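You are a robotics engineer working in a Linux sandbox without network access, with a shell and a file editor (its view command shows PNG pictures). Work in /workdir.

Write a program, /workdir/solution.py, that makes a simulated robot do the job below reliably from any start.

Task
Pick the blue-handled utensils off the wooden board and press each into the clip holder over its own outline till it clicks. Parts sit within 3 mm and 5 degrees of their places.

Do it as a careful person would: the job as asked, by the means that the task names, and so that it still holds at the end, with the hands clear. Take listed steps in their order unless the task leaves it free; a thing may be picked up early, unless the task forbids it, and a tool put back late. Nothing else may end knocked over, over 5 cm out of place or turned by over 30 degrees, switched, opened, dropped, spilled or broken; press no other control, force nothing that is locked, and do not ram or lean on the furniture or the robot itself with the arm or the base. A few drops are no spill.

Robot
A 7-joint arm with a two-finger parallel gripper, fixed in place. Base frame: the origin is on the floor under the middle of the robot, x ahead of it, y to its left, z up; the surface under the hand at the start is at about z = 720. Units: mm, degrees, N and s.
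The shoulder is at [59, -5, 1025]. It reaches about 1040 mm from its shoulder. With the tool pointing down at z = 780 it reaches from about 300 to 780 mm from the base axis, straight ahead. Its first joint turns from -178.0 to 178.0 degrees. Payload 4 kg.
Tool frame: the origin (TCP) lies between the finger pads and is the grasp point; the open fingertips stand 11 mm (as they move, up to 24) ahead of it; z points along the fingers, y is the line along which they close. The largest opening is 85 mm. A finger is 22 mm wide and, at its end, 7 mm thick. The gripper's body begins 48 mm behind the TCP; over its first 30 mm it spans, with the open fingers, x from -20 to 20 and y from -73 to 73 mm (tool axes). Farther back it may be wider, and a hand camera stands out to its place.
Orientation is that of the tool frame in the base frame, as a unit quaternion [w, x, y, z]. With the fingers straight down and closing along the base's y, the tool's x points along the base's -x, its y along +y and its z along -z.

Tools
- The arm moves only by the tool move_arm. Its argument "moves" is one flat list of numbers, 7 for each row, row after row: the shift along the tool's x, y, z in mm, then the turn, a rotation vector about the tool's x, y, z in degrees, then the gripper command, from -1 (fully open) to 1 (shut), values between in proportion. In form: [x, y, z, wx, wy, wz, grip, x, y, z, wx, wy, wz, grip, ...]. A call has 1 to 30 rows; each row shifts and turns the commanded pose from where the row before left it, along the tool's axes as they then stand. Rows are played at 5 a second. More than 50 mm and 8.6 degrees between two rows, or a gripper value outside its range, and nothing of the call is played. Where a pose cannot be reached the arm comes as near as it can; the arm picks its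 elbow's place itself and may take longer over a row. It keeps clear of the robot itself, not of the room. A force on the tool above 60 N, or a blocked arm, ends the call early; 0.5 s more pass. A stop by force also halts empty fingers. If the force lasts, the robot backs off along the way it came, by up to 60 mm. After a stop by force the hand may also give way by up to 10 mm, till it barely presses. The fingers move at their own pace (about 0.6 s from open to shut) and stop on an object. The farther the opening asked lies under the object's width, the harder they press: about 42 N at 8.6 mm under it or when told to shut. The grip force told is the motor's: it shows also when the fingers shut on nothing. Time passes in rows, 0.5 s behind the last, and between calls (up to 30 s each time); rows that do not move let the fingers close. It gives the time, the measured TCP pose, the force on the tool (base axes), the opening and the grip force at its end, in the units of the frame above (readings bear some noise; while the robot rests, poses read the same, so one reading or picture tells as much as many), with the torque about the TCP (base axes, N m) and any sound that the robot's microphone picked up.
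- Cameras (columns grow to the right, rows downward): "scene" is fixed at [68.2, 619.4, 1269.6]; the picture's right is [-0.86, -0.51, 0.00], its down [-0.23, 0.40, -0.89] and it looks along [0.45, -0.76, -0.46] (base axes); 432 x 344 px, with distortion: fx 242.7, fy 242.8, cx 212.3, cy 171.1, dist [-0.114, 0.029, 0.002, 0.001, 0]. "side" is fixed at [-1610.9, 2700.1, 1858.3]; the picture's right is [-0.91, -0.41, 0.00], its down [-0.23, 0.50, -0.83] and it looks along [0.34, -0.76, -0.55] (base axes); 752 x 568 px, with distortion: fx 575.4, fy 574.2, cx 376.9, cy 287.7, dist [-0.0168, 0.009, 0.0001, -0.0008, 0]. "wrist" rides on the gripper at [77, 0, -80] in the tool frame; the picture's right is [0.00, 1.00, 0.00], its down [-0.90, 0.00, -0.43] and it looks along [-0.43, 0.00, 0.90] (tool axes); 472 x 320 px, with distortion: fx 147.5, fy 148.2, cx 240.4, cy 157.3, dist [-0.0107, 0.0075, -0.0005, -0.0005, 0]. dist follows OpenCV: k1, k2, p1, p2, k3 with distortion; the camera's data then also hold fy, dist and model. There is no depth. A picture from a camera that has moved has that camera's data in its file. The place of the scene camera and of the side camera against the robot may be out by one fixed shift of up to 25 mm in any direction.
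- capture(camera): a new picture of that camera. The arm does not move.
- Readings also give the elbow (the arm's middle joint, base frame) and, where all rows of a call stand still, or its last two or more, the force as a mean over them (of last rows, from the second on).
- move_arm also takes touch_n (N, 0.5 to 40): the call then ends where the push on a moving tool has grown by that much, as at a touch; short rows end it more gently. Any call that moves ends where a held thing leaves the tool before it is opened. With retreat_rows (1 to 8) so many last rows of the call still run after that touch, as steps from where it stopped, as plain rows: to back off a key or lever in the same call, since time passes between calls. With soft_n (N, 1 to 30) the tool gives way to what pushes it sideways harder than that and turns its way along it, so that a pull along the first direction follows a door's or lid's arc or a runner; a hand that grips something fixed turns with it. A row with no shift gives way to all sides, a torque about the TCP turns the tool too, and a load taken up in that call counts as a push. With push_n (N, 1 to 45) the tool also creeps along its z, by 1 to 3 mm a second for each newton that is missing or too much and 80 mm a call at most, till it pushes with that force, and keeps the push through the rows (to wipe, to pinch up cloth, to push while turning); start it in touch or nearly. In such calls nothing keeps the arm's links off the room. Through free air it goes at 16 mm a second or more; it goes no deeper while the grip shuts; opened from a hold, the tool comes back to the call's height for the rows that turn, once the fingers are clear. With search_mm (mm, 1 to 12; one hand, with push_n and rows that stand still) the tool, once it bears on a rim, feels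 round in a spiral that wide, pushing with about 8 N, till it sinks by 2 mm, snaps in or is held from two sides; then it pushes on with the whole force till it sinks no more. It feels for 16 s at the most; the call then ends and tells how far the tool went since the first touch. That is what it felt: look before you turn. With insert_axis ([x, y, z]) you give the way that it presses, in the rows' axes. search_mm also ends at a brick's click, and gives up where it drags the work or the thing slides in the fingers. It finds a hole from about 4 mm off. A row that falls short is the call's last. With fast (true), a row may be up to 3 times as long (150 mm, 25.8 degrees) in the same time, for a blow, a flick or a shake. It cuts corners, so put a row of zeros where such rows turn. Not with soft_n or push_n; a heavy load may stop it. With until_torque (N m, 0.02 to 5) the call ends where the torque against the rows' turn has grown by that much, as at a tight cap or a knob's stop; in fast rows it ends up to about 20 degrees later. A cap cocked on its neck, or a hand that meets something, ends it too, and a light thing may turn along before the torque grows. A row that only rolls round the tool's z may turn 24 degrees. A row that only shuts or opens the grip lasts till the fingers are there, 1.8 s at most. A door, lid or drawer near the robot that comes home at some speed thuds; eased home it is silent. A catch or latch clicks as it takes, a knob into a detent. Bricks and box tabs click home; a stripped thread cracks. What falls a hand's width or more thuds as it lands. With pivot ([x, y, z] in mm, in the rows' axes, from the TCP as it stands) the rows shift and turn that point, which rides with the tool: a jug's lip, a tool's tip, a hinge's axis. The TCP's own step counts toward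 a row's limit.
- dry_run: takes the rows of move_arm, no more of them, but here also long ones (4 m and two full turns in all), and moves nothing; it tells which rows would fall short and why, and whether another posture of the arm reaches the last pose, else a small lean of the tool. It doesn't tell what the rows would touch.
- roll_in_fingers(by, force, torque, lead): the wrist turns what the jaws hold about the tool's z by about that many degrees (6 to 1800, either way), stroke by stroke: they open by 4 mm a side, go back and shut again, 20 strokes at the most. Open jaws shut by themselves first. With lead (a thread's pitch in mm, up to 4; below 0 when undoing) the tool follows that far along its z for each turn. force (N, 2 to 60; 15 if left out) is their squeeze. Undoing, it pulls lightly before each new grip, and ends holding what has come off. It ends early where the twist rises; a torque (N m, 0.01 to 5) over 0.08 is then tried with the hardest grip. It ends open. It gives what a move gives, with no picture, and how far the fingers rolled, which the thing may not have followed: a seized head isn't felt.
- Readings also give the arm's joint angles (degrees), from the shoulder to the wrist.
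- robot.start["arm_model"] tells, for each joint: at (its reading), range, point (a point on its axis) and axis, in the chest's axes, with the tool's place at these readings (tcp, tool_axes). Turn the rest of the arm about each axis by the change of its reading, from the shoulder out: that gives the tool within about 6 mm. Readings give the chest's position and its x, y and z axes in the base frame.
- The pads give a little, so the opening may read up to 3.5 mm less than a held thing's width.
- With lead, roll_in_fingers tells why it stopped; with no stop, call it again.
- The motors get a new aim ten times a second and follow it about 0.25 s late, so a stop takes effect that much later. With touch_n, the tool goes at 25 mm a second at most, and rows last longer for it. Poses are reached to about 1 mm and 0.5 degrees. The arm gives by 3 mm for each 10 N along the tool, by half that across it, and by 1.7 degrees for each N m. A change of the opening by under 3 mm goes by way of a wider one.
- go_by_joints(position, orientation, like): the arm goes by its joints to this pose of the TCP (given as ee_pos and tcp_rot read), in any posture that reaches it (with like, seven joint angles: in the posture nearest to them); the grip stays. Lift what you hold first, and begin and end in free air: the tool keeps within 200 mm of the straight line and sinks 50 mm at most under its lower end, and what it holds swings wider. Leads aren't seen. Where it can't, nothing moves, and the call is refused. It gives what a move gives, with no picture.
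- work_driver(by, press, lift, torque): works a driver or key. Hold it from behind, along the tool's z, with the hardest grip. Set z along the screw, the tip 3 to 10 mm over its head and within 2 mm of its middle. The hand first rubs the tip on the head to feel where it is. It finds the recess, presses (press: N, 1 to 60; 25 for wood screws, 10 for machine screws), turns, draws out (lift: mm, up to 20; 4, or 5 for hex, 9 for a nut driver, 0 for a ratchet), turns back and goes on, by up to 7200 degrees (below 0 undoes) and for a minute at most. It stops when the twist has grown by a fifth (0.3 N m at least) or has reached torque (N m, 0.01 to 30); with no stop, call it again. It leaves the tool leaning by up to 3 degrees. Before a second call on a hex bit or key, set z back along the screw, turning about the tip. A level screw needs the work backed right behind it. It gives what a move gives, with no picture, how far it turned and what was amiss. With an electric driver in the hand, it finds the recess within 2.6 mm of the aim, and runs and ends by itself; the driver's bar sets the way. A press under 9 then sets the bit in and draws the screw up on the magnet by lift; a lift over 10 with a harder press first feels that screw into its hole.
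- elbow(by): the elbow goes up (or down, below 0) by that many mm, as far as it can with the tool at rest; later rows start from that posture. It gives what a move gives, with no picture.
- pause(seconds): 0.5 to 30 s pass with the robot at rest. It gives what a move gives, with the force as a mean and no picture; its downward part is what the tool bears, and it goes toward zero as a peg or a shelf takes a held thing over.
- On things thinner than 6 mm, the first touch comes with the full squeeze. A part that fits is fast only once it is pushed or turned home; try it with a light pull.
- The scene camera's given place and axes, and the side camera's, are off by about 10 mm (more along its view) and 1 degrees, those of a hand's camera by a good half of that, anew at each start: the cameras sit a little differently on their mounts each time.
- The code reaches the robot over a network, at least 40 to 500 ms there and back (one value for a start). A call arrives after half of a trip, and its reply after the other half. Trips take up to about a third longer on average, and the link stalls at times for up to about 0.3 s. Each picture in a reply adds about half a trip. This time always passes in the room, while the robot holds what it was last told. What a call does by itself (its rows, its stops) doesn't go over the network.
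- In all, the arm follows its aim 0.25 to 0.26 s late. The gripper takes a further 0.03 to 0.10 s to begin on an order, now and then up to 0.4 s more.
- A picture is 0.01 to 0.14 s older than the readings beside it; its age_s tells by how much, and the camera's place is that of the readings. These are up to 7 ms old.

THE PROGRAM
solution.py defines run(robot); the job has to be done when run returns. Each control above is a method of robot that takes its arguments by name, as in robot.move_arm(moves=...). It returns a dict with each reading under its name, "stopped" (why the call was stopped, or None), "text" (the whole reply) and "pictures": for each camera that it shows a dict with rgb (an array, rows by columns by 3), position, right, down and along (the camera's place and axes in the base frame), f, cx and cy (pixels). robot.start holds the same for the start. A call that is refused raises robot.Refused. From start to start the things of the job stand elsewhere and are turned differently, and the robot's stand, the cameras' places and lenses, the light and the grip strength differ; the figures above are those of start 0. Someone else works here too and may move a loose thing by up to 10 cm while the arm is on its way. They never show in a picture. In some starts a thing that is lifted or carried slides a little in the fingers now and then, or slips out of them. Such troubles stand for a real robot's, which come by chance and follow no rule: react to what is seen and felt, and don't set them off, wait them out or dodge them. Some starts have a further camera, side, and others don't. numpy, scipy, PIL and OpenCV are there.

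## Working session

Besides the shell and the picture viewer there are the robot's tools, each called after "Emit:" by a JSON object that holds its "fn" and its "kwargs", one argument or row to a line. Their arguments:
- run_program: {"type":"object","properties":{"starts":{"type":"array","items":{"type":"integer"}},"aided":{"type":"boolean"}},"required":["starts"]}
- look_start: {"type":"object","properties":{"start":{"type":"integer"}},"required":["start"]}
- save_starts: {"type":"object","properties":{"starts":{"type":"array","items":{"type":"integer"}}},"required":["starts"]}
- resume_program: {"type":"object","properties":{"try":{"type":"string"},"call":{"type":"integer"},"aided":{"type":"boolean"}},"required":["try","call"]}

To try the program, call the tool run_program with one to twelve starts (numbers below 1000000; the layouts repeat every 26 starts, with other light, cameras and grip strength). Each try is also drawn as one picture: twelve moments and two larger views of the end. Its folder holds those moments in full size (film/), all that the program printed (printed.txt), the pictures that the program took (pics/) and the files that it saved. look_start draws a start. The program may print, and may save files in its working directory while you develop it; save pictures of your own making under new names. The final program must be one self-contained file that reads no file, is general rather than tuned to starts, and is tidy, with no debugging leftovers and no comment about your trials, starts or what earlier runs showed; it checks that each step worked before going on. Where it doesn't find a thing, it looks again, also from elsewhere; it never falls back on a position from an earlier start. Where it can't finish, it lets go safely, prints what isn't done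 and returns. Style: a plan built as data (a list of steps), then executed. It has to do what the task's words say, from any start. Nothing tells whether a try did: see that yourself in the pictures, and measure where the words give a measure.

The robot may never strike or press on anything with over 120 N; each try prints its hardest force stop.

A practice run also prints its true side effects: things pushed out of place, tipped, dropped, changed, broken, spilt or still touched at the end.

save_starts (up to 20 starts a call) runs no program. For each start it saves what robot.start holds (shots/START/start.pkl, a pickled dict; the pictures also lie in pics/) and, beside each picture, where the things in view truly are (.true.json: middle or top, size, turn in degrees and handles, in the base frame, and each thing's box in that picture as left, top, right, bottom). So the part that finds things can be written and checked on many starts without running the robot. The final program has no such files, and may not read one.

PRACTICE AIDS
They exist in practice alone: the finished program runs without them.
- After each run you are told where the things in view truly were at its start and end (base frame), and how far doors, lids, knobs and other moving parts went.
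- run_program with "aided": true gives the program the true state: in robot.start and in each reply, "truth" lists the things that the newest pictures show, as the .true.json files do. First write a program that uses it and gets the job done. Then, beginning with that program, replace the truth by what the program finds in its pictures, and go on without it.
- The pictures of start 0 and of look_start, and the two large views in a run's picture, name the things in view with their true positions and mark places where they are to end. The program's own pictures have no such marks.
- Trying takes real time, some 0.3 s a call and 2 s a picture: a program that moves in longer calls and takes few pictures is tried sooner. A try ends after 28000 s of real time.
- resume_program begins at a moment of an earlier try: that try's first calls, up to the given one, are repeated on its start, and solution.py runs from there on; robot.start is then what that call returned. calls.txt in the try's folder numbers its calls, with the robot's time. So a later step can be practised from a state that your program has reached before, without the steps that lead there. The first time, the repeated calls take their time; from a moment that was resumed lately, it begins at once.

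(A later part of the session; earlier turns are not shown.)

```bash
cd /workdir && cat src/a_head* src/b_const* src/c_geom* src/d_arm*
```

```text
"""Pick up the blue-handled utensils and click each into the clip over its own outline.

Lengths are in mm, angles in degrees, forces in N. A pose is a 4 x 4 matrix.
Utensil frame: origin in the middle of the handle, x toward the head, z up.
Holder frame: origin in the middle of the plate's top face, x toward the outlines' heads, z up.
"""
from dataclasses import dataclass, field
from functools import cache
from itertools import cycle, product
from typing import Callable, NamedTuple

import cv2
import numpy as np
from scipy.ndimage import gaussian_filter, map_coordinates
from scipy.optimize import least_squares, linear_sum_assignment
from scipy.spatial.distance import cdist
from scipy.spatial.transform import Rotation


# ---------------------------------------------------------------- sizes of the things

FULL_OPENING = 85.0
HANDLE = np.array([52.0, 11.0, 8.5])        # half length, width and height
HANDLE_ROUNDING = 5.0
BLUE_FRINGE = 0.45                          # px by which blue ends short of a handle's outline
GREY_RIM = 1.8                              # the lower rim of its ends shines grey
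PLATE = np.array([130.0, 155.0])            # half sizes of the holder's plate
PLATE_THICKNESS = 7.0
BOARD_THICKNESS = 12.0
PLATE_HEIGHT = 740.0                        # first guess: counter, board and plate
SLOTS = [(-60.0, 60.5 * index, 24.5) for index in range(-2, 3)]     # seated handles, holder frame
FINGERTIP = 23.5                            # how far the nearly shut fingers reach beyond the TCP
TRAVEL_HEIGHT = 100.0                       # of the TCP over the plate
HOVER = 45.0                                # the last straight stretch to a handle
APPROACH = 24.0                             # and to a clip
MOST_LEAN = 75.0                            # of the hand from the vertical
ON_ITS_SIDE = -90.0                         # the roll's sign can't be seen; with a fixed one, righting never goes back


def box(xs, half_width, half_height):
    return np.array(list(product(xs, (-half_width, half_width), (-half_height, half_height))), float)


def spindle(profile):
    """Points of a round body along x, from pairs of x and radius."""
    angles = np.radians(np.arange(0, 360, 22.5))
    return np.array([(x, r * np.cos(a), r * np.sin(a)) for x, r in profile for a in angles])


def ball():
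    tilts = np.radians(np.arange(-90, 91, 22.5))
    return spindle(zip(np.sin(tilts), np.cos(tilts)))


HEADS = {
    "meat mallet": box((128, 156), 22, 14),
    "lemon reamer": spindle([(71, 4), (75, 17), (84, 20.5), (100, 19), (115, 13.5), (126, 7), (132, 1)]),
    "whisk": spindle([(62, 4), (100, 11), (125, 17), (148, 20), (164, 16.5), (173, 9), (176, 2)]),
    "basting brush": box((100, 157), 19, 4),
    "portion scoop": 24 * ball()[ball()[:, 2] < 1e-6] + (124, 0, 3),
}
RIBBED = {"lemon reamer"}                   # its ribs let it come to rest askew
NECKS = {kind: box((HANDLE[0], head[:, 0].min()), 3.5, 2) for kind, head in HEADS.items()}
HANDLE_POINTS = np.unique(np.round(np.vstack([signs * (HANDLE - HANDLE_ROUNDING * (1 - np.abs(ball())))
                                              for signs in product((-1, 1), repeat=3)]), 3), axis=0)
CLIP = [box((-57, -36), 16, 14.5) - (0, 0, 10), box((-36, 36), 4.5, 8) - (0, 0, 16.5),
        box((36, 57), 16, 14.5) - (0, 0, 10)]       # two pockets and a rail, in the seated utensil's frame


def bodies(kind):
    return HANDLE_POINTS, NECKS[kind], HEADS[kind]


def length(kind):
    """From the middle of the handle to the head's tip."""
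    return HEADS[kind][:, 0].max()


def hand_parts(opening):
    """The hand's convex parts, as points on their rims in the tool frame; pads and links come first."""
    gap, tip = opening / 2, np.interp(opening, (30, 60, 85), (24, 20, 11))
    knuckle = np.interp(opening, (34, 85), (66, 73))
    pad = [(gap, tip), (gap + 7, tip), (gap + 13, tip - 38), (gap, tip - 38)]
    link = [(gap, tip - 38), (gap + 13, tip - 38), (gap + 32, tip - 49), (knuckle, -70), (knuckle, -90), (5, -80)]
    profiles = [(xs, np.array(profile) * (side, 1)) for side in (-1, 1)
                for xs, profile in (((-11, 0, 11), pad), ((-20, 0, 20), link))]
    profiles.append(((-20, 0, 20), np.array(list(product((-40, 40), (-48, -90))))))
    profiles.append(((-65, -30, 0, 50, 100), np.array(list(product((-47, 47), (-75, -280))))))
    return [np.array([(x, y, z) for x in xs for y, z in np.r_[profile, rim(profile, profile, 5.0)[0]]])
            for xs, profile in profiles]



@cache
def hand_points(opening):
    return np.vstack(hand_parts(opening))

# ---------------------------------------------------------------- geometry

def shift(x=0.0, y=0.0, z=0.0):
    pose = np.eye(4)
    pose[:3, 3] = x, y, z
    return pose


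def turn(x=0.0, y=0.0, z=0.0):
    """The pose that turns by this rotation vector."""
    pose = np.eye(4)
    pose[:3, :3] = Rotation.from_rotvec([x, y, z], degrees=True).as_matrix()
    return pose


def nudge(six):
    return shift(*six[:3]) @ turn(*six[3:])


def inverse(pose):
    return np.linalg.inv(pose)


def place(pose, points):
    return np.asarray(points, float) @ pose[:3, :3].T + pose[:3, 3]


def difference(start, end):
    """Shift and rotation vector from one pose to another, along the first one's axes."""
    step = inverse(start) @ end
    return np.r_[step[:3, 3], Rotation.from_matrix(step[:3, :3]).as_rotvec(degrees=True)]


def moved_to(pose, point):
    pose = pose.copy()
    pose[:3, 3] = point
    return pose


def raised(pose, height):
    """The same pose, lifted to this height if it is lower."""
    return shift(z=max(0.0, height - pose[2, 3])) @ pose


def bearing(vector):
    return np.degrees(np.arctan2(vector[1], vector[0]))


def heading(pose):
    return bearing(pose[:3, 0])


def lean_of(hand):
    return np.degrees(np.arccos(np.clip(-hand[2, 2], -1, 1)))


def roll_of(pose):
    return np.degrees(np.arctan2(pose[2, 1], pose[2, 2]))


def overturned(pose):
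    return abs(roll_of(pose)) > 135


def on_its_side(pose):
    return 45 < abs(roll_of(pose)) <= 135


def unrolled(pose):
    return pose @ turn(x=-roll_of(pose))


def levelled(pose):
    return shift(*pose[:3, 3]) @ turn(z=heading(pose))


def wrap(angle):
    return (angle + 180) % 360 - 180


def unit(vectors):
    return vectors / (np.linalg.norm(vectors, axis=-1, keepdims=True) + 1e-9)


def grid(xs, ys, z=0.0):
    x, y = np.meshgrid(xs, ys, indexing="ij")
    return np.stack([x, y, np.full(x.shape, float(z))], -1)


FINGERS_DOWN = turn(x=180)


class Trouble(Exception):
    """A step did not work."""


# ---------------------------------------------------------------- the arm

class Chain:
    """The arm's kinematics, from the model that the robot gives."""

    def __init__(self, start):
        model = start["arm_model"]
        chest, axes = np.array(start["chest position"]), np.array(start["chest axes"])
        self.zero = np.array(model["at"])
        self.limits = np.array(model["range"])
        self.points = np.array(model["point"]) @ axes + chest
        self.axes = unit(np.array(model["axis"]) @ axes)
        self.tool = shift(*(np.array(model["tcp"]) @ axes + chest))
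        self.tool[:3, :3] = Rotation.from_matrix((np.array(model["tool_axes"]) @ axes).T).as_matrix()

    def forward(self, joints):
        """The tool's pose and its Jacobian."""
        turns = Rotation.from_rotvec(self.axes * (joints - self.zero)[:, None], degrees=True).as_matrix()
        pose, points, axes = np.eye(4), [], []
        for point, axis, rotation in zip(self.points, self.axes, turns):
            points.append(place(pose, point))
            axes.append(pose[:3, :3] @ axis)
            link = shift(*(point - rotation @ point))
            link[:3, :3] = rotation
            pose = pose @ link
        pose = pose @ self.tool
        return pose, np.vstack([np.cross(axes, pose[:3, 3] - points).T, 300 * np.transpose(axes)])

    def posture(self, pose):
        """Joint angles that reach the pose with the elbow upright and neither it nor the wrist straight, or None."""
        azimuth = bearing(pose[:3, 3])
        joints = np.array([azimuth, 45, 0, 80, 0, 55, wrap(heading(pose) - azimuth)])
        free = [0, 1, 3, 4, 5, 6]
        for _ in range(30):
            now, jacobian = self.forward(joints)
            error = np.r_[pose[:3, 3] - now[:3, 3],
                          300 * Rotation.from_matrix(pose[:3, :3] @ now[:3, :3].T).as_rotvec()]
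            if np.linalg.norm(error) < 0.5:
                inside = (joints > self.limits[:, 0] + 6) & (joints < self.limits[:, 1] - 6)
                return joints if inside[[0, 1, 3, 5]].all() and joints[3] > 25 and joints[5] > 15 else None
            jacobian = jacobian[:, free]
            step = np.linalg.solve(jacobian.T @ jacobian + 100 * np.eye(6), jacobian.T @ error)
            joints[free] += np.degrees(step * min(1, 0.5 / np.abs(step).max()))
        return None


class Arm:
    """Moves the tool to poses in the base frame and keeps track of the commanded pose."""

    def __init__(self, robot):
        self.robot = robot
        self.chain = Chain(robot.start)
        self.reply = robot.start
        self.aim = self.pose
        self.opening = FULL_OPENING
        self.heard = ""

    @property
    def pose(self):
        w, x, y, z = self.reply["tcp_rot"]
        pose = shift(*self.reply["ee_pos"])
        pose[:3, :3] = Rotation.from_quat([x, y, z, w]).as_matrix()
        return pose

    @property
    def joints(self):
        return np.array(self.reply["joint angles"])

    @property
    def width(self):
        return self.reply["gripper_width"]

    @property
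    def force(self):
        return np.array(self.reply.get("mean force", self.reply["contact_force"]))

    def reaches(self, pose):
        return self.chain.posture(pose) is not None

    def within_reach(self, pose):
        """The pose, shifted toward the robot or away from it as far as need be."""
        for distance in sorted(range(-400, 201, 10), key=abs):
            near = shift(*distance * unit(pose[:2, 3])) @ pose
            if self.reaches(near):
                return near
        raise Trouble("a pose is out of reach")

    def twisted(self):
        """Whether the elbow has strayed to a side or is folded up, or the wrist is bent backward."""
        return abs(self.joints[2]) > 20 or self.joints[3] > 138 or self.joints[5] < 10

    def note(self, reply):
        self.reply = reply
        self.heard += " " + str(reply.get("heard", ""))
        return not reply["stopped"] and "out of reach" not in reply["text"]

    def play(self, rows, **options):
        """Play rows of six numbers; False where they were cut short."""
        grip = 1 - 2 * self.opening / FULL_OPENING
        for first in range(0, len(rows), 30):
            moves = [float(value) for row in rows[first:first + 30] for value in (*row, grip)]
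            if not self.note(self.robot.move_arm(moves=moves, **options)):
                self.aim = self.pose
                return False
        return True

    def try_move(self, *poses, step=45.0, rest=1, **options):
        """Go through the poses in straight lines; False where the arm stopped on the way."""
        if any(lean_of(pose) > MOST_LEAN for pose in poses):
            raise Trouble("the hand would lean so far that the arm might meet the counter")
        rows = []
        for pose in poses:
            change = difference(self.aim, pose)
            count = int(max(np.linalg.norm(change[:3]) / step, np.linalg.norm(change[3:]) / 8)) + 1
            start = self.aim
            for index in range(1, count + 1):
                following = start @ nudge(change * index / count)
                rows.append(difference(self.aim, following))
                self.aim = following
        return self.play(rows + [np.zeros(6)] * rest, **options)

    def move(self, *poses, **options):
        if not self.try_move(*poses, **options):
            raise Trouble(f"the arm stopped on its way ({self.reply['stopped'] or 'out of reach'})")

    def settle_at(self, pose):
        """Go to a pose in free air and take out what the arm stays off it."""
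        self.move(pose, rest=2)
        for _ in range(2):
            if np.linalg.norm(difference(self.pose, pose)[:3]) > 0.7:
                self.aim = self.pose
                self.move(pose, rest=2)

    def grip(self, opening):
        self.opening = opening
        self.play([np.zeros(6)])

    def swing_to(self, pose):
        """Go by the joints, into the posture with the elbow upright."""
        joints = self.chain.posture(pose)
        if joints is None:
            raise Trouble("a pose is out of reach")
        x, y, z, w = Rotation.from_matrix(pose[:3, :3]).as_quat().tolist()
        self.note(self.robot.go_by_joints(position=pose[:3, 3].tolist(), orientation=[w, x, y, z],
                                          like=joints.tolist()))
        self.aim = self.pose

    def turn_needed(self, pose, middle):
        """The turn about the vertical to this pose, the way round that the last joint allows.

        Near that joint's limit the elbow swings out. Where both ways will do, it is sent toward the middle.
        """
        wound = self.joints[6] + wrap(heading(self.aim) - bearing(self.aim[:3, 3]) - self.joints[6])
        shortest = wrap(heading(pose) - heading(self.aim))
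        arrival = wound + shortest - wrap(bearing(pose[:3, 3]) - bearing(self.aim[:3, 3]))
        outward = arrival * wrap(bearing(middle) - bearing(pose[:3, 3])) > 0
        limit = 168 if outward and abs(shortest) > 25 else 192
        return shortest - 360 * np.sign(arrival) if abs(arrival) > limit else shortest
```

```bash
cd /workdir && cat src/e_view* src/f_holder* src/g_utensil*
```

```text
# ---------------------------------------------------------------- pictures

def sample(image, pixels, order=1):
    if image.ndim == 3:
        return np.stack([sample(image[..., channel], pixels, order) for channel in range(3)], -1)
    return map_coordinates(image, [pixels[..., 1], pixels[..., 0]], order=order, mode="nearest")


class View:
    """One picture with its camera; mount corrects the camera's given place, screens hide parts of it."""

    def __init__(self, picture, mount=None, screens=()):
        self.given = shift(*picture["position"])
        axes = np.transpose([picture["right"], picture["down"], picture["along"]])
        self.given[:3, :3] = Rotation.from_matrix(axes).as_matrix()
        self.mount = np.eye(4) if mount is None else mount
        self.focal = np.array([picture["f"], picture.get("fy", picture["f"])])
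        self.centre = np.array([picture["cx"], picture["cy"]])
        self.dist = np.array(picture.get("dist", np.zeros(5)), float)
        self.rgb = gaussian_filter(np.asarray(picture["rgb"], np.float32), (0.6, 0.6, 0))
        brightest = self.rgb.max(-1)
        greys = self.rgb[(np.ptp(self.rgb, axis=-1) < 0.2 * brightest) & (brightest > 50) & (brightest < 245)]
        if len(greys):
            self.rgb /= np.median(greys / greys.mean(1, keepdims=True), axis=0)
        self.tones = np.log(self.rgb + 8)
        self.size = np.array(self.rgb.shape[1::-1])
        self.hidden = self.cover(screens, 3)

    @property
    def pose(self):
        return self.given @ self.mount

    def project(self, points, mount=None):
        pose = self.pose if mount is None else self.given @ mount
        local = (points - pose[:3, 3]) @ pose[:3, :3]
        x, y = np.moveaxis(np.clip(local[..., :2] / np.maximum(local[..., 2:], 1), -2.2, 2.2), -1, 0)
        k1, k2, p1, p2, k3 = self.dist
        r2 = x * x + y * y
        radial = 1 + r2 * (k1 + r2 * (k2 + r2 * k3))
        return self.centre + self.focal * np.stack([x * radial + 2 * p1 * x * y + p2 * (r2 + 2 * x * x),
                                                    y * radial + 2 * p2 * x * y + p1 * (r2 + 2 * y * y)], -1)

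    def cover(self, bodies, margin):
        """Mask of the pixels that these convex bodies cover, with a margin."""
        mask = np.zeros(self.rgb.shape[:2], np.uint8)
        for points in bodies:
            cv2.fillConvexPoly(mask, cv2.convexHull(np.int32(np.round(self.project(points)))), 1)
        return cv2.dilate(mask, np.ones((2 * margin + 1,) * 2, np.uint8))

    def look_up(self, image, pixels):
        columns, rows = np.moveaxis(np.int32(np.round(np.clip(pixels, 0, self.size - 1))), -1, 0)
        return image[rows, columns]

    def shows(self, pixels):
        return ((pixels > 2) & (pixels < self.size - 3)).all(-1) & (self.look_up(self.hidden, pixels) == 0)

    def edges(self, image, pixels, normals, reach):
        """The image's steepest fall along each normal: its place, its steepness and both sides' colours."""
        offsets = np.arange(-reach - 0.5, reach + 0.6, 0.5)
        profile = sample(image, pixels[:, None] + offsets[:, None] * normals[:, None], order=3)
        fall = -np.gradient(profile, 0.5, axis=1)
        rows, best = np.arange(len(pixels)), fall[:, 1:-1].argmax(1) + 1
        before, peak, after = fall[rows, best - 1], fall[rows, best], fall[rows, best + 1]
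        fine = np.clip(0.25 * (after - before) / np.maximum(2 * peak - before - after, 1e-6), -0.5, 0.5)
        found = pixels + (offsets[best] + fine)[:, None] * normals
        peak = np.where(self.shows(found) & (peak >= before) & (peak >= after), peak, 0)
        return found, peak, sample(self.rgb, found - 2.5 * normals), sample(self.rgb, found + 2.5 * normals)


def is_blue(rgb):
    return rgb[..., 2] - rgb[..., :2].max(-1) > 0.27 * rgb[..., 2] + 5


def is_wood(rgb):
    red, green, blue = np.moveaxis(rgb, -1, 0)
    return (blue < 0.8 * red - 4) & (green > 0.62 * red) & (green < 0.94 * red)


def rim(points, flat, spacing):
    """Evenly spaced points round the convex hull of the points' flat images, with the flat outward normals."""
    hull = cv2.convexHull(flat.astype(np.float32), returnPoints=False)[:, 0]
    hull = np.r_[hull, hull[0]]
    sides = np.diff(flat[hull], axis=0)
    run = np.r_[0, np.cumsum(np.linalg.norm(sides, axis=1))]
    stations = np.arange(spacing / 2, run[-1], spacing)
    normals = unit(sides[np.searchsorted(run, stations) - 1]) @ [[0, -1], [1, 0]]
    return np.transpose([np.interp(stations, run, values) for values in points[hull].T]), normals


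def silhouette(view, pose, points, spacing=2.0):
    """Points of a convex body on its outline in a view, with their pixels and outward normals there."""
    points, normals = rim(points, view.project(place(pose, points)), spacing)
    return points, view.project(place(pose, points)), normals


def plan_view(views, frame, points, image_of):
    """Mean over the views of an image that is made from each, at the points; NaN where none shows them."""
    total, seen = np.zeros(points.shape[:-1]), np.zeros(points.shape[:-1])
    for view in views:
        pixels = view.project(place(frame, points))
        shown = view.shows(pixels)
        total += shown * sample(np.float32(image_of(view)), pixels)
        seen += shown
    return np.where(seen > 0, total / np.maximum(seen, 1), np.nan)


# ---------------------------------------------------------------- finding the holder

def spot_holder(view, middle, reach, angles=range(0, 360, 4)):
    """Rough pose of the holder and a score: a plate on wood, with blue outlines on one half."""
    cell, size = 8.0, 61
    axis = np.arange(-reach, reach, cell)
    points = grid(axis + middle[0], axis + middle[1], PLATE_HEIGHT)
    pixels = view.project(points)
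    rgb, shown = sample(view.rgb, pixels), view.shows(pixels)
    wood, blue = (np.float32(test(rgb) & shown) for test in (is_wood, is_blue))
    offsets = (np.arange(size) - size // 2) * cell
    best_score, best_pose = -1.0, None
    for angle in angles:
        x, y, _ = np.moveaxis(place(turn(z=-angle), grid(offsets, offsets)), -1, 0)
        plate = (np.abs(x) < PLATE[0]) & (np.abs(y) < PLATE[1])
        around = ~plate & (x > -PLATE[0]) & (x < PLATE[0] + 50) & (np.abs(y) < PLATE[1] + 50)
        outlines = plate & (x > 10) & (x < 100)
        pockets = plate & (x < -10)

        def share(mask, zone):
            return cv2.filter2D(mask, -1, np.float32(zone / zone.sum()), borderType=cv2.BORDER_CONSTANT)

        blue_share = share(blue, outlines)
        score = (share(wood, around) - 2 * share(wood, plate)
                 + np.minimum(blue_share - share(blue, pockets) / 2, 0.2)) * np.minimum(blue_share * 10, 1)
        row, column = np.unravel_index(score.argmax(), score.shape)
        if score[row, column] > best_score:
            best_score, best_pose = score[row, column], shift(*points[row, column]) @ turn(z=angle)
    return best_pose, best_score


def plate_edges(view, holder, reach):
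    """Points on the plate's rim, with the places and normals of the edges that the view shows there."""
    corners = box((-PLATE[0], PLATE[0]), PLATE[1], 0)
    points, outward = rim(corners, corners[:, :2], 6.0)
    outward = np.c_[outward, np.zeros(len(points))]
    pixels = view.project(place(holder, points))
    along = view.project(place(holder, points + np.cross([0, 0, 1], outward))) - pixels
    normals = unit(along) @ [[0, 1], [-1, 0]]
    found, steepness, inside, outside = view.edges(view.rgb[..., 2], pixels, normals, reach)
    side_hidden = ((place(inverse(holder), view.pose[:3, 3]) - points) * outward).sum(1) < 10
    good = (side_hidden & (steepness > 5) & view.shows(pixels) & is_wood(outside) & ~is_wood(inside)
            & (inside.sum(1) > outside.sum(1)))
    return points[good], found[good], normals[good]


def fit_holder(views, holder, mount, again=False):
    """Fit the holder's pose and the camera's mount to the plate's edges; again: its height and the mount stay."""
    def unpack(values):
        return holder @ shift(*values[:3]) @ turn(z=values[3]), mount @ nudge(values[4:])

    stiffness = np.r_[0.002, 0.002, 0.01, 0.002, [0.03] * 3, [0.3] * 3]
    if again:
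        stiffness[2] = stiffness[4:] = 1000
    values = np.zeros(10)
    for reach in (40, 24, 12, 6, 3, 2):
        pose, fitted_mount = unpack(values)
        for view in views:
            view.mount = fitted_mount
        edges = [plate_edges(view, pose, reach) for view in views]

        def misses(values):
            pose, fitted_mount = unpack(values)
            return np.concatenate([((view.project(place(pose, points), fitted_mount) - found) * normals).sum(1)
                                   for view, (points, found, normals) in zip(views, edges)])

        values = least_squares(lambda v: np.r_[misses(v), v * stiffness], values,
                               loss="soft_l1", f_scale=0.3, x_scale="jac").x
    pose, fitted_mount = unpack(values)
    for view in views:
        view.mount = fitted_mount
    fitting = np.concatenate([points for points, _, _ in edges])[np.abs(misses(values)) < 0.8]
    if min((np.abs(fitting[:, axis]) > PLATE[axis] - 0.1).sum() for axis in (0, 1)) < 12 * len(views):
        raise Trouble("the holder's plate does not show clearly")
    return pose, fitted_mount


def refit_holder(views, holder, mount):
    """The holder's pose after it may have slid on the board; the first view is from high above."""
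    try:
        return fit_holder(views, holder, mount, again=True)[0]
    except Trouble:
        rough, _ = spot_holder(views[0], holder[:2, 3], 400, heading(holder) + np.arange(-40, 41, 4))
        return fit_holder(views, moved_to(rough, [*rough[:2, 3], holder[2, 3]]), mount, again=True)[0]


def read_outlines(views, holder):
    """The slot of each kind of utensil, from the shapes that are printed on the plate."""
    xs, ys = np.arange(62.0, 182), np.arange(-27.0, 28)
    costs = np.zeros((len(HEADS), len(SLOTS)))
    for column, (x, y, _) in enumerate(SLOTS):
        blue = np.nan_to_num(plan_view(views, holder @ shift(x, y), grid(xs, ys), lambda view: is_blue(view.rgb))) > 0.4
        width = (np.abs(ys) * blue).max(1)
        for row, (kind, head) in enumerate(HEADS.items()):
            outline = rim(head, head[:, :2], 0.5)[0]
            outline = outline[outline[:, 1] > 0]
            outline = outline[np.argsort(outline[:, 0])]
            expected = np.interp(xs, outline[:, 0], outline[:, 1], left=3.5, right=0)
            costs[row, column] = np.abs(width - expected).mean()
    rows, columns = linear_sum_assignment(costs)
    if costs[rows, columns].mean() > 4:
        raise Trouble("the outlines on the holder do not show clearly")
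    return {kind: shift(*SLOTS[column]) for kind, column in zip(HEADS, columns)}


def find_board(views, holder):
    """Pose of the middle of the board's top face, and its half sizes."""
    cell = 1.5
    xs, ys = np.arange(-400, 400, cell), np.arange(-700, 700, cell)
    frame = holder @ shift(z=-PLATE_THICKNESS)
    points = grid(xs, ys)
    wood = np.nan_to_num(plan_view(views, frame, points, lambda view: is_wood(view.rgb))) > 0.6
    wood = cv2.morphologyEx(np.uint8(wood), cv2.MORPH_OPEN, np.ones((7, 7), np.uint8)) > 0
    plate = (np.abs(points[..., :2]) < PLATE + 5).all(-1)
    _, labels = cv2.connectedComponents(np.uint8(wood | plate))
    wood &= labels == labels[plate][0]
    if wood.sum() * cell ** 2 < 4 * PLATE.prod():
        raise Trouble("the board does not show clearly")
    spots = points[wood]
    angle = (cv2.minAreaRect(np.float32(spots[:, :2]))[2] + 45) % 90 - 45
    spots = place(turn(z=-angle), spots)
    limits = []
    for values in spots[:, :2].T:
        counts, bins = np.histogram(values, np.arange(values.min() - cell / 2, values.max() + cell, cell))
        wide = np.flatnonzero(counts * cell > 60)
        limits.append((bins[wide[0]], bins[wide[-1] + 1]))
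    return frame @ turn(z=angle) @ shift(*np.mean(limits, axis=1)), np.ptp(limits, axis=1) / 2


def find_walls(views, board, half):
    """Poses at the foot of the dark walls that end the counter beside the board; x points into the wall."""
    walls = []
    for side in (-1, 1):
        frame = board @ turn(z=90 * side) @ shift(half[1], 0, -BOARD_THICKNESS)
        xs = np.arange(5.0, 220)
        light = plan_view(views, frame, grid(xs, np.arange(-half[0], half[0], 5)), lambda view: view.rgb.mean(-1))
        profile = np.ma.median(np.ma.masked_invalid(light), axis=1).filled(np.nan)
        known = np.isfinite(profile)
        profile = np.log(np.interp(xs, xs[known], profile[known]) + 5) if known.any() else np.zeros(len(xs))
        falls = [np.median(profile[max(0, i - 25):i]) - np.median(profile[i:i + 60]) for i in range(15, 160)]
        index = 15 + int(np.argmax(falls))
        if max(falls) > 0.3:
            near = np.arange(max(3, index - 25), index + 25)
            walls.append(frame @ shift(xs[near[np.argmax(profile[near - 3] - profile[near + 3])]]))
    return walls


def find_clutter(views, board, half, holder, utensils):
    """Points of the board that show no wood, apart from the holder and the utensils."""
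    points = grid(*(np.arange(-size + 10, size - 10, 5) for size in half))
    covered = ~(plan_view(views, board, points, lambda view: is_wood(view.rgb)) > 0.5)
    points = place(board, points[cv2.erode(np.uint8(covered), np.ones((2, 2), np.uint8)) > 0])
    points = points[(np.abs(place(inverse(holder), points)[:, :2]) > PLATE + 10).any(1)]
    for pose in utensils:
        x, y, _ = place(inverse(pose), points).T
        points = points[(x < -70) | (x > 190) | (np.abs(y) > 40)]
    return points


# ---------------------------------------------------------------- finding the utensils

def spot_handles(views, area, half, handle_colour):
    """Rough poses of the handles in an area: bars of the handles' colour and size."""
    cell, size = 3.0, 45
    xs, ys = (np.arange(-reach, reach, cell) for reach in half)
    offsets = (np.arange(size) - size // 2) * cell
    angles, heights = np.arange(0, 180, 6), (1, 14, 27, 42)
    kernels = []
    for angle in angles:
        x, y, _ = np.moveaxis(np.abs(place(turn(z=-angle), grid(offsets, offsets))), -1, 0)
        inside = (x < HANDLE[0] - 2) & (y < HANDLE[1] - 2)
        around = (x < HANDLE[0] + 14) & (y < HANDLE[1] + 14) & ((x > HANDLE[0] + 4) | (y > HANDLE[1] + 4))
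        kernels.append(np.float32(inside / inside.sum() - around / around.sum()))
    scores = []
    for height in heights:
        blue = np.float32(np.nan_to_num(plan_view(views, area, grid(xs, ys, height), handle_colour), nan=0.35))
        scores.append([cv2.filter2D(blue, -1, kernel, borderType=cv2.BORDER_CONSTANT) for kernel in kernels])
    scores = np.array(scores)
    best, poses = scores.max((0, 1)), []
    while best.max() > 0.5:
        row, column = np.unravel_index(best.argmax(), best.shape)
        level, angle = np.unravel_index(scores[:, :, row, column].argmax(), scores.shape[:2])
        pose = shift(xs[row], ys[column], heights[level] - 4) @ turn(z=angles[angle])
        best[(np.abs(place(inverse(pose), grid(xs, ys))[..., :2]) < HANDLE[:2] * (1.6, 1.7)).all(-1)] = 0
        poses.append(area @ pose)
    return poses


class Fit(NamedTuple):
    pose: np.ndarray
    share: float        # of the visible outline that the pictures bear out
    shortfall: float    # px by which the blue is slimmer than expected


def fit_handle(views, pose, slack, reaches=(8, 5, 3, 2)):
    """Fit a handle's pose to its blue outline; slack tells how far each of the six values may be off."""
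    values, slack = np.zeros(7), np.r_[slack, 0.2]
    pose, roll = unrolled(pose), turn(x=roll_of(pose))
    body = place(roll, HANDLE_POINTS)
    body[:, 0] -= GREY_RIM * np.sign(body[:, 0]) * (body[:, 2] < 0)
    for reach in reaches:
        edges, visible = [], 0
        for view in views:
            points, pixels, normals = silhouette(view, pose @ nudge(values[:6]), body)
            found, steepness, inside, outside = view.edges(view.tones @ (-0.5, -0.5, 1), pixels, normals, reach)
            good = (steepness > 0.05) & is_blue(inside) & ~is_blue(outside)
            edges.append((view, points[good], found[good], normals[good]))
            visible += view.shows(pixels).sum()

        def misses(values):
            fitted = pose @ nudge(values[:6])
            return np.concatenate([((view.project(place(fitted, points)) - found) * normals).sum(1)
                                   for view, points, found, normals in edges]) - BLUE_FRINGE - values[6]

        def costs(values):
            errors = misses(values) / 0.3
            return np.r_[0.4 * errors / (1 + errors ** 2) ** 0.25, values / slack]

        values = least_squares(costs, values, x_scale=slack).x
    share = (np.abs(misses(values)) < 0.8).sum() / max(visible, 40)
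    return Fit(pose @ nudge(values[:6]) @ roll, share, values[6])


def find_handles(views, area, half, handle_colour):
    """Poses of the loose handles, flat or on their side; which end bears the head is left open."""
    handles = []
    for rough in spot_handles(views, area, half, handle_colour):
        fits = [fit_handle(views, rough @ turn(x=roll), (20, 20, 10, 0.3, 6, 10)) for roll in (0, 90)]
        pose, share, _ = max(fits, key=lambda fit: fit.share - abs(fit.shortfall))
        if share > 0.35 and all(np.linalg.norm(pose[:3, 3] - other[:3, 3]) > 15 for other in handles):
            handles.append(pose)
    return handles


def outline_evidence(views, pose, body):
    """How well the pictures show this body's outline, with a plain ground beyond it."""
    total, count = 0.0, 5.0
    for view in views:
        _, pixels, normals = silhouette(view, pose, body)
        shown = view.shows(pixels)
        tones = sample(view.tones, pixels[shown, None] + np.arange(-2, 8)[:, None] * normals[shown, None])
        tones -= 0.7 * tones.mean(-1, keepdims=True)
        contrast = np.minimum(np.linalg.norm(tones[:, 2:] - tones[:, :-2], axis=-1) / 0.15, 1)
        weight = (view.focal[0] / np.linalg.norm(place(pose, body[0]) - view.pose[:3, 3])) ** 2
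        total += weight * (contrast[:, :2].max(1) - 0.5 * contrast[:, 5:].mean(1)).sum()
        count += weight * shown.sum()
    return total / count


def read_head(views, handle, kind):
    """The evidence for this kind of head on a handle, and the utensil's pose that goes with it."""
    readings = []
    for pose in (handle, handle @ turn(z=180)):
        rolls = roll_of(pose) + np.array((0, 180) if HEADS[kind][:, 2].mean() < -1 else (0,))
        tries = [unrolled(pose) @ turn(y=pitch, z=yaw) @ turn(x=roll)
                 for pitch, yaw, roll in product((-3, 0, 3), (-1.5, 0, 1.5), rolls)]
        readings.append((max(outline_evidence(views, one, HEADS[kind])
                             + 0.3 * outline_evidence(views, one, NECKS[kind]) for one in tries), pose))
    return max(readings, key=lambda reading: reading[0])
```

```bash
cd /workdir && cat src/h_site*
```

```text
# ---------------------------------------------------------------- what is known of the workplace

def bounds(pose, points):
    """The box round some points, as a pose and half sizes."""
    return pose @ shift(*(points.min(0) + points.max(0)) / 2), np.ptp(points, axis=0) / 2


def clear_of(points, boxes, margin):
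    return not any((np.abs((points - pose[:3, 3]) @ pose[:3, :3]) < half + margin).all(1).any() for pose, half in boxes)


@dataclass
class Site:
    holder: np.ndarray = None
    slots: dict = field(default_factory=dict)       # kind: pose of the seated utensil, holder frame
    board: np.ndarray = None
    board_half: np.ndarray = None
    walls: list = field(default_factory=list)
    clutter: np.ndarray = None                      # points of the board that other things cover
    loose: dict = field(default_factory=dict)       # kind: pose where it was last seen
    seated: set = field(default_factory=set)

    @property
    def travel_height(self):
        return self.holder[2, 3] + TRAVEL_HEIGHT

    def seat(self, kind):
        return self.holder @ self.slots[kind]

    def unseated(self):
        return [kind for kind in self.slots if kind not in self.seated]

    def likely_pose(self, kind, seen):
        """A handle looks the same upside down, so take the way up that it had before, or else the right one."""
        roll = ON_ITS_SIDE if on_its_side(seen) else 180 * overturned(self.loose.get(kind, np.eye(4)))
        return unrolled(seen) @ turn(x=roll)

    def loose_blue(self, view):
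        """How surely each pixel shows a loose handle, and neither a seated one nor a printed outline."""
        printed = [place(self.holder, place(slot, body) * (1, 1, 0))
                   for kind, slot in self.slots.items() for body in bodies(kind)]
        clips = [place(self.seat(kind), part) for kind in self.slots for part in CLIP]
        seated = [place(self.seat(kind), HANDLE_POINTS) for kind in self.seated]
        doubtful = view.cover(printed, 2) > view.cover(clips, 0)
        return is_blue(view.rgb) * (1 - 0.6 * doubtful) * (1 - view.cover(seated, 2))

    def obstacles(self, without=None):
        """Boxes round all that the hand must keep off; counter and board first."""
        x, y = self.board_half
        boxes = [bounds(self.board, box((-2000, 2000), 2000, 100) - (0, 0, 100 + BOARD_THICKNESS)),
                 bounds(self.board, box((-x, x), y, 50) - (0, 0, 50)),
                 bounds(self.holder, box((-PLATE[0], PLATE[0]), PLATE[1], 50) - (0, 0, 50))]
        boxes += [bounds(wall, box((0, 2000), 2000, 2000)) for wall in self.walls]
        boxes += [bounds(self.seat(kind), part) for kind in self.slots for part in CLIP]
        poses = {**self.loose, **{kind: self.seat(kind) for kind in self.seated}}
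        return boxes + [bounds(pose, body) for kind, pose in poses.items() if kind != without
                        for body in bodies(kind)]

    def covering(self, kind):
        """The other loose utensils that lie over this one's place in the holder."""
        room = [bounds(self.seat(kind), box((-70, length(kind)), 42, 60))]
        return [other for other, pose in self.loose.items() if other != kind
                and not clear_of(place(pose, grid(np.arange(-HANDLE[0], length(other), 5), 0)[:, 0]), room, 0)]

    def must_wait(self, kind):
        """Turning a utensil over takes room, so the others go first."""
        upside_down = [other for other, pose in self.loose.items() if overturned(pose)]
        return kind in upside_down and len(upside_down) < len(self.loose)

    def bare_under(self, points):
        """Whether those of the points that hang low have nothing but the board under them."""
        low = points[points[:, 2] < self.board[2, 3] + 45]
        return ((np.abs(place(inverse(self.board), low)[:, :2]) < self.board_half).all()
                and (cdist(low[:, :2], self.clutter[:, :2]) > 8).all())


# ---------------------------------------------------------------- planning the hand's poses

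def leans(most):
    """Pairs of roll and pitch, the smallest lean first."""
    angles = np.arange(-most, most + 1, 4)
    return sorted((pair for pair in product(angles, repeat=2) if np.hypot(*pair) <= most),
                  key=lambda pair: np.hypot(1.3 * pair[0], pair[1]))


def plan_close_look(site, arm, utensil):
    """Two poses side by side over a utensil, with the camera on the side of its head."""
    hand, boxes = hand_points(FULL_OPENING), site.obstacles()
    for (roll, pitch), height in product(leans(44), (125, 155)):
        poses = [levelled(utensil) @ turn(roll, pitch) @ shift(25, side, height) @ FINGERS_DOWN for side in (-45, 45)]
        if all(clear_of(place(pose, hand), boxes, 20) and arm.reaches(raised(pose, site.travel_height))
               for pose in poses):
            return sorted(poses, key=lambda pose: np.linalg.norm(pose[:3, 3] - arm.aim[:3, 3]))
    raise Trouble("there is no place to look at it from")


def best_grasp(utensil):
    """Roll, pitch and place along the handle of the grasp from which a utensil is best brought upright."""
    if overturned(utensil):
        return 0, -44, -32
    return (24 * np.sign(roll_of(utensil)), 0, 16) if on_its_side(utensil) else (0, 0, 0)


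def grasp_pose(utensil, roll, pitch, along, facing=0):
    """The hand's pose with the fingertips on the handle's axis."""
    return levelled(utensil @ shift(along)) @ turn(roll, pitch) @ turn(z=facing) @ shift(z=FINGERTIP) @ FINGERS_DOWN


def plan_grasp(site, arm, kind):
    """Pose and opening for gripping the handle: as deep and as near to the best grasp as the room allows."""
    utensil = site.loose[kind]
    boxes = site.obstacles(without=kind) + [bounds(utensil, HEADS[kind])]
    best_roll, best_pitch, best_along = best_grasp(utensil)
    weight = 2 if best_along else 1

    def cost(option):
        (roll, pitch), along, facing = option
        return (weight * (np.hypot(1.3 * (roll - best_roll), pitch - best_pitch) + abs(along - best_along) / 4)
                + facing / 4)

    def fits(pose, opening):
        return clear_of(place(pose, hand_points(opening)), boxes, 0.8)

    fingers = sorted((3 * (7 - depth) + 36 - opening + abs(aside), depth, opening, aside)
                     for depth in range(-3, 8) for opening, aside in ((36, 0), (29, 0), (29, -3), (29, 3)))
    choice, least = None, np.inf
    for option in sorted(product(leans(44), (0, 16, -16, 32, -32), (0, 180)), key=cost):
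        if cost(option) >= least:
            break
        base = grasp_pose(utensil, *option[0], *option[1:])
        if not any(fits(base @ shift(0, aside, -3), 29) for aside in (-3, 3)):
            continue
        if not (arm.reaches(base) and arm.reaches(raised(base @ shift(z=-HOVER), site.travel_height))):
            continue
        for extra, depth, opening, aside in fingers:
            if cost(option) + extra < least and all(fits(base @ shift(0, aside, depth - back), opening)
                                                    for back in (0, HOVER)):
                choice, least = (base @ shift(0, aside, min(depth + 2.5, 7)), opening), cost(option) + extra
    if choice is None:
        raise Trouble("there is no room for the fingers at its handle")
    return choice


def free_places(site, kind, near):
    """Poses on the board where a utensil has room, first those that lie and face like the given one."""
    others = site.obstacles(without=kind)[2:]
    footprint = grid(np.arange(-70, length(kind) + 25, 10), np.arange(-45, 46, 10)).reshape(-1, 3)
    xs, ys = (np.arange(-half, half, 20) for half in site.board_half)
    options = [site.board @ shift(x, y) @ facing for facing in [turn(z=angle) for angle in range(0, 360, 45)]
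               for x, y in product(xs, ys)]
    options.sort(key=lambda pose: np.linalg.norm(pose[:2, 3] - near[:2, 3])
                 + 3 * abs(wrap(heading(pose) - heading(near))))
    for pose in options:
        points = place(pose, footprint)
        if site.bare_under(points) and all(clear_of(points + (0, 0, z), others, 5) for z in (5, 20, 35, 50)):
            yield pose


def plan_set_down(site, arm, kind, held):
    """A pose of the hand that lays the held utensil on a free place, as near to upright as it can, or None.

    One that is upside down stays so; where there is room, it is laid ready to be taken up and turned over.
    """
    others = site.obstacles(without=kind)[2:]
    lean = np.degrees(np.arctan2(held[2, 1], -held[2, 2]))      # of the hand, were the utensil upright
    if abs(lean) > 135:
        ways = [(180, 90, best_grasp(turn(x=180))), (180, 0, (0, 0, 0))]
    else:
        ways = [(np.clip(lean, -most, most) - lean, 0, (0, 0, 0)) for most in (55, 40, 0)]
    for roll, facing, next_grasp in ways:
        for spot in free_places(site, kind, moved_to(site.holder @ turn(z=facing), arm.aim[:3, 3])):
            pose = spot @ shift(z=HANDLE[2] + 5)
            hands = pose @ turn(y=-3) @ turn(x=roll) @ inverse(held), grasp_pose(pose, *next_grasp)
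            points = np.vstack([place(hand, hand_points(36)) for hand in hands])
            if (clear_of(points, others, 3) and site.bare_under(points)
                    and all(arm.reaches(hand) and arm.reaches(raised(hand, site.travel_height)) for hand in hands)):
                return hands[0]
    return None


def plan_turn_over(site, arm, kind, held):
    """Two lists of poses that turn an upside-down utensil end over end, or None.

    The first swings it till its tip is just over the board, past the vertical. The second draws the tip along
    the board and lowers the hand, so that the handle turns between the pads till the utensil lies right way up.
    """
    body, others = np.vstack(bodies(kind)), site.obstacles(without=kind)[2:]
    pivot = shift(place(inverse(held), (0, 0, FINGERTIP - 6))[0])
    lever, bend = length(kind) - pivot[0, 3], np.degrees(np.arccos(held[2, 0]))
    if bend > 60 or pivot[0, 3] > -10:
        return None
    steep, flat, drag = 70, 8, 30

    def hand_at(dip, x, clearance, swivel=0.0):
        pose = turn(y=dip) @ inverse(pivot)
        return (shift(x, 0, clearance - place(pose, body)[:, 2].min()) @ turn(y=swivel) @ pose) @ inverse(held)

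    def foot(dip, part):
        return length(kind) - lever * np.cos(np.radians(dip)) + drag * (0.5 - part)

    swing = [hand_at(dip, foot(steep, 0), np.interp(dip, (steep, 100, 130), (15, 30, 75)))
             for dip in np.linspace(90 + bend, steep, 5)]
    lowering = [hand_at(dip, foot(dip, part), 0, (90 + bend - flat) * part)
                for dip, part in np.linspace((steep, 0), (flat, 1), 9)]
    for spot in free_places(site, kind, arm.aim @ held @ turn(z=180)):
        swept = [place(spot @ hand, hand_points(36)) for hand in swing + lowering]
        swept += [place(spot @ hand @ held, body) for hand in swing]
        if clear_of(np.vstack(swept), others, 8) and all(arm.reaches(spot @ hand) for hand in swing[::-1] + lowering):
            return [spot @ hand for hand in swing], [spot @ hand for hand in lowering]
    return None
```

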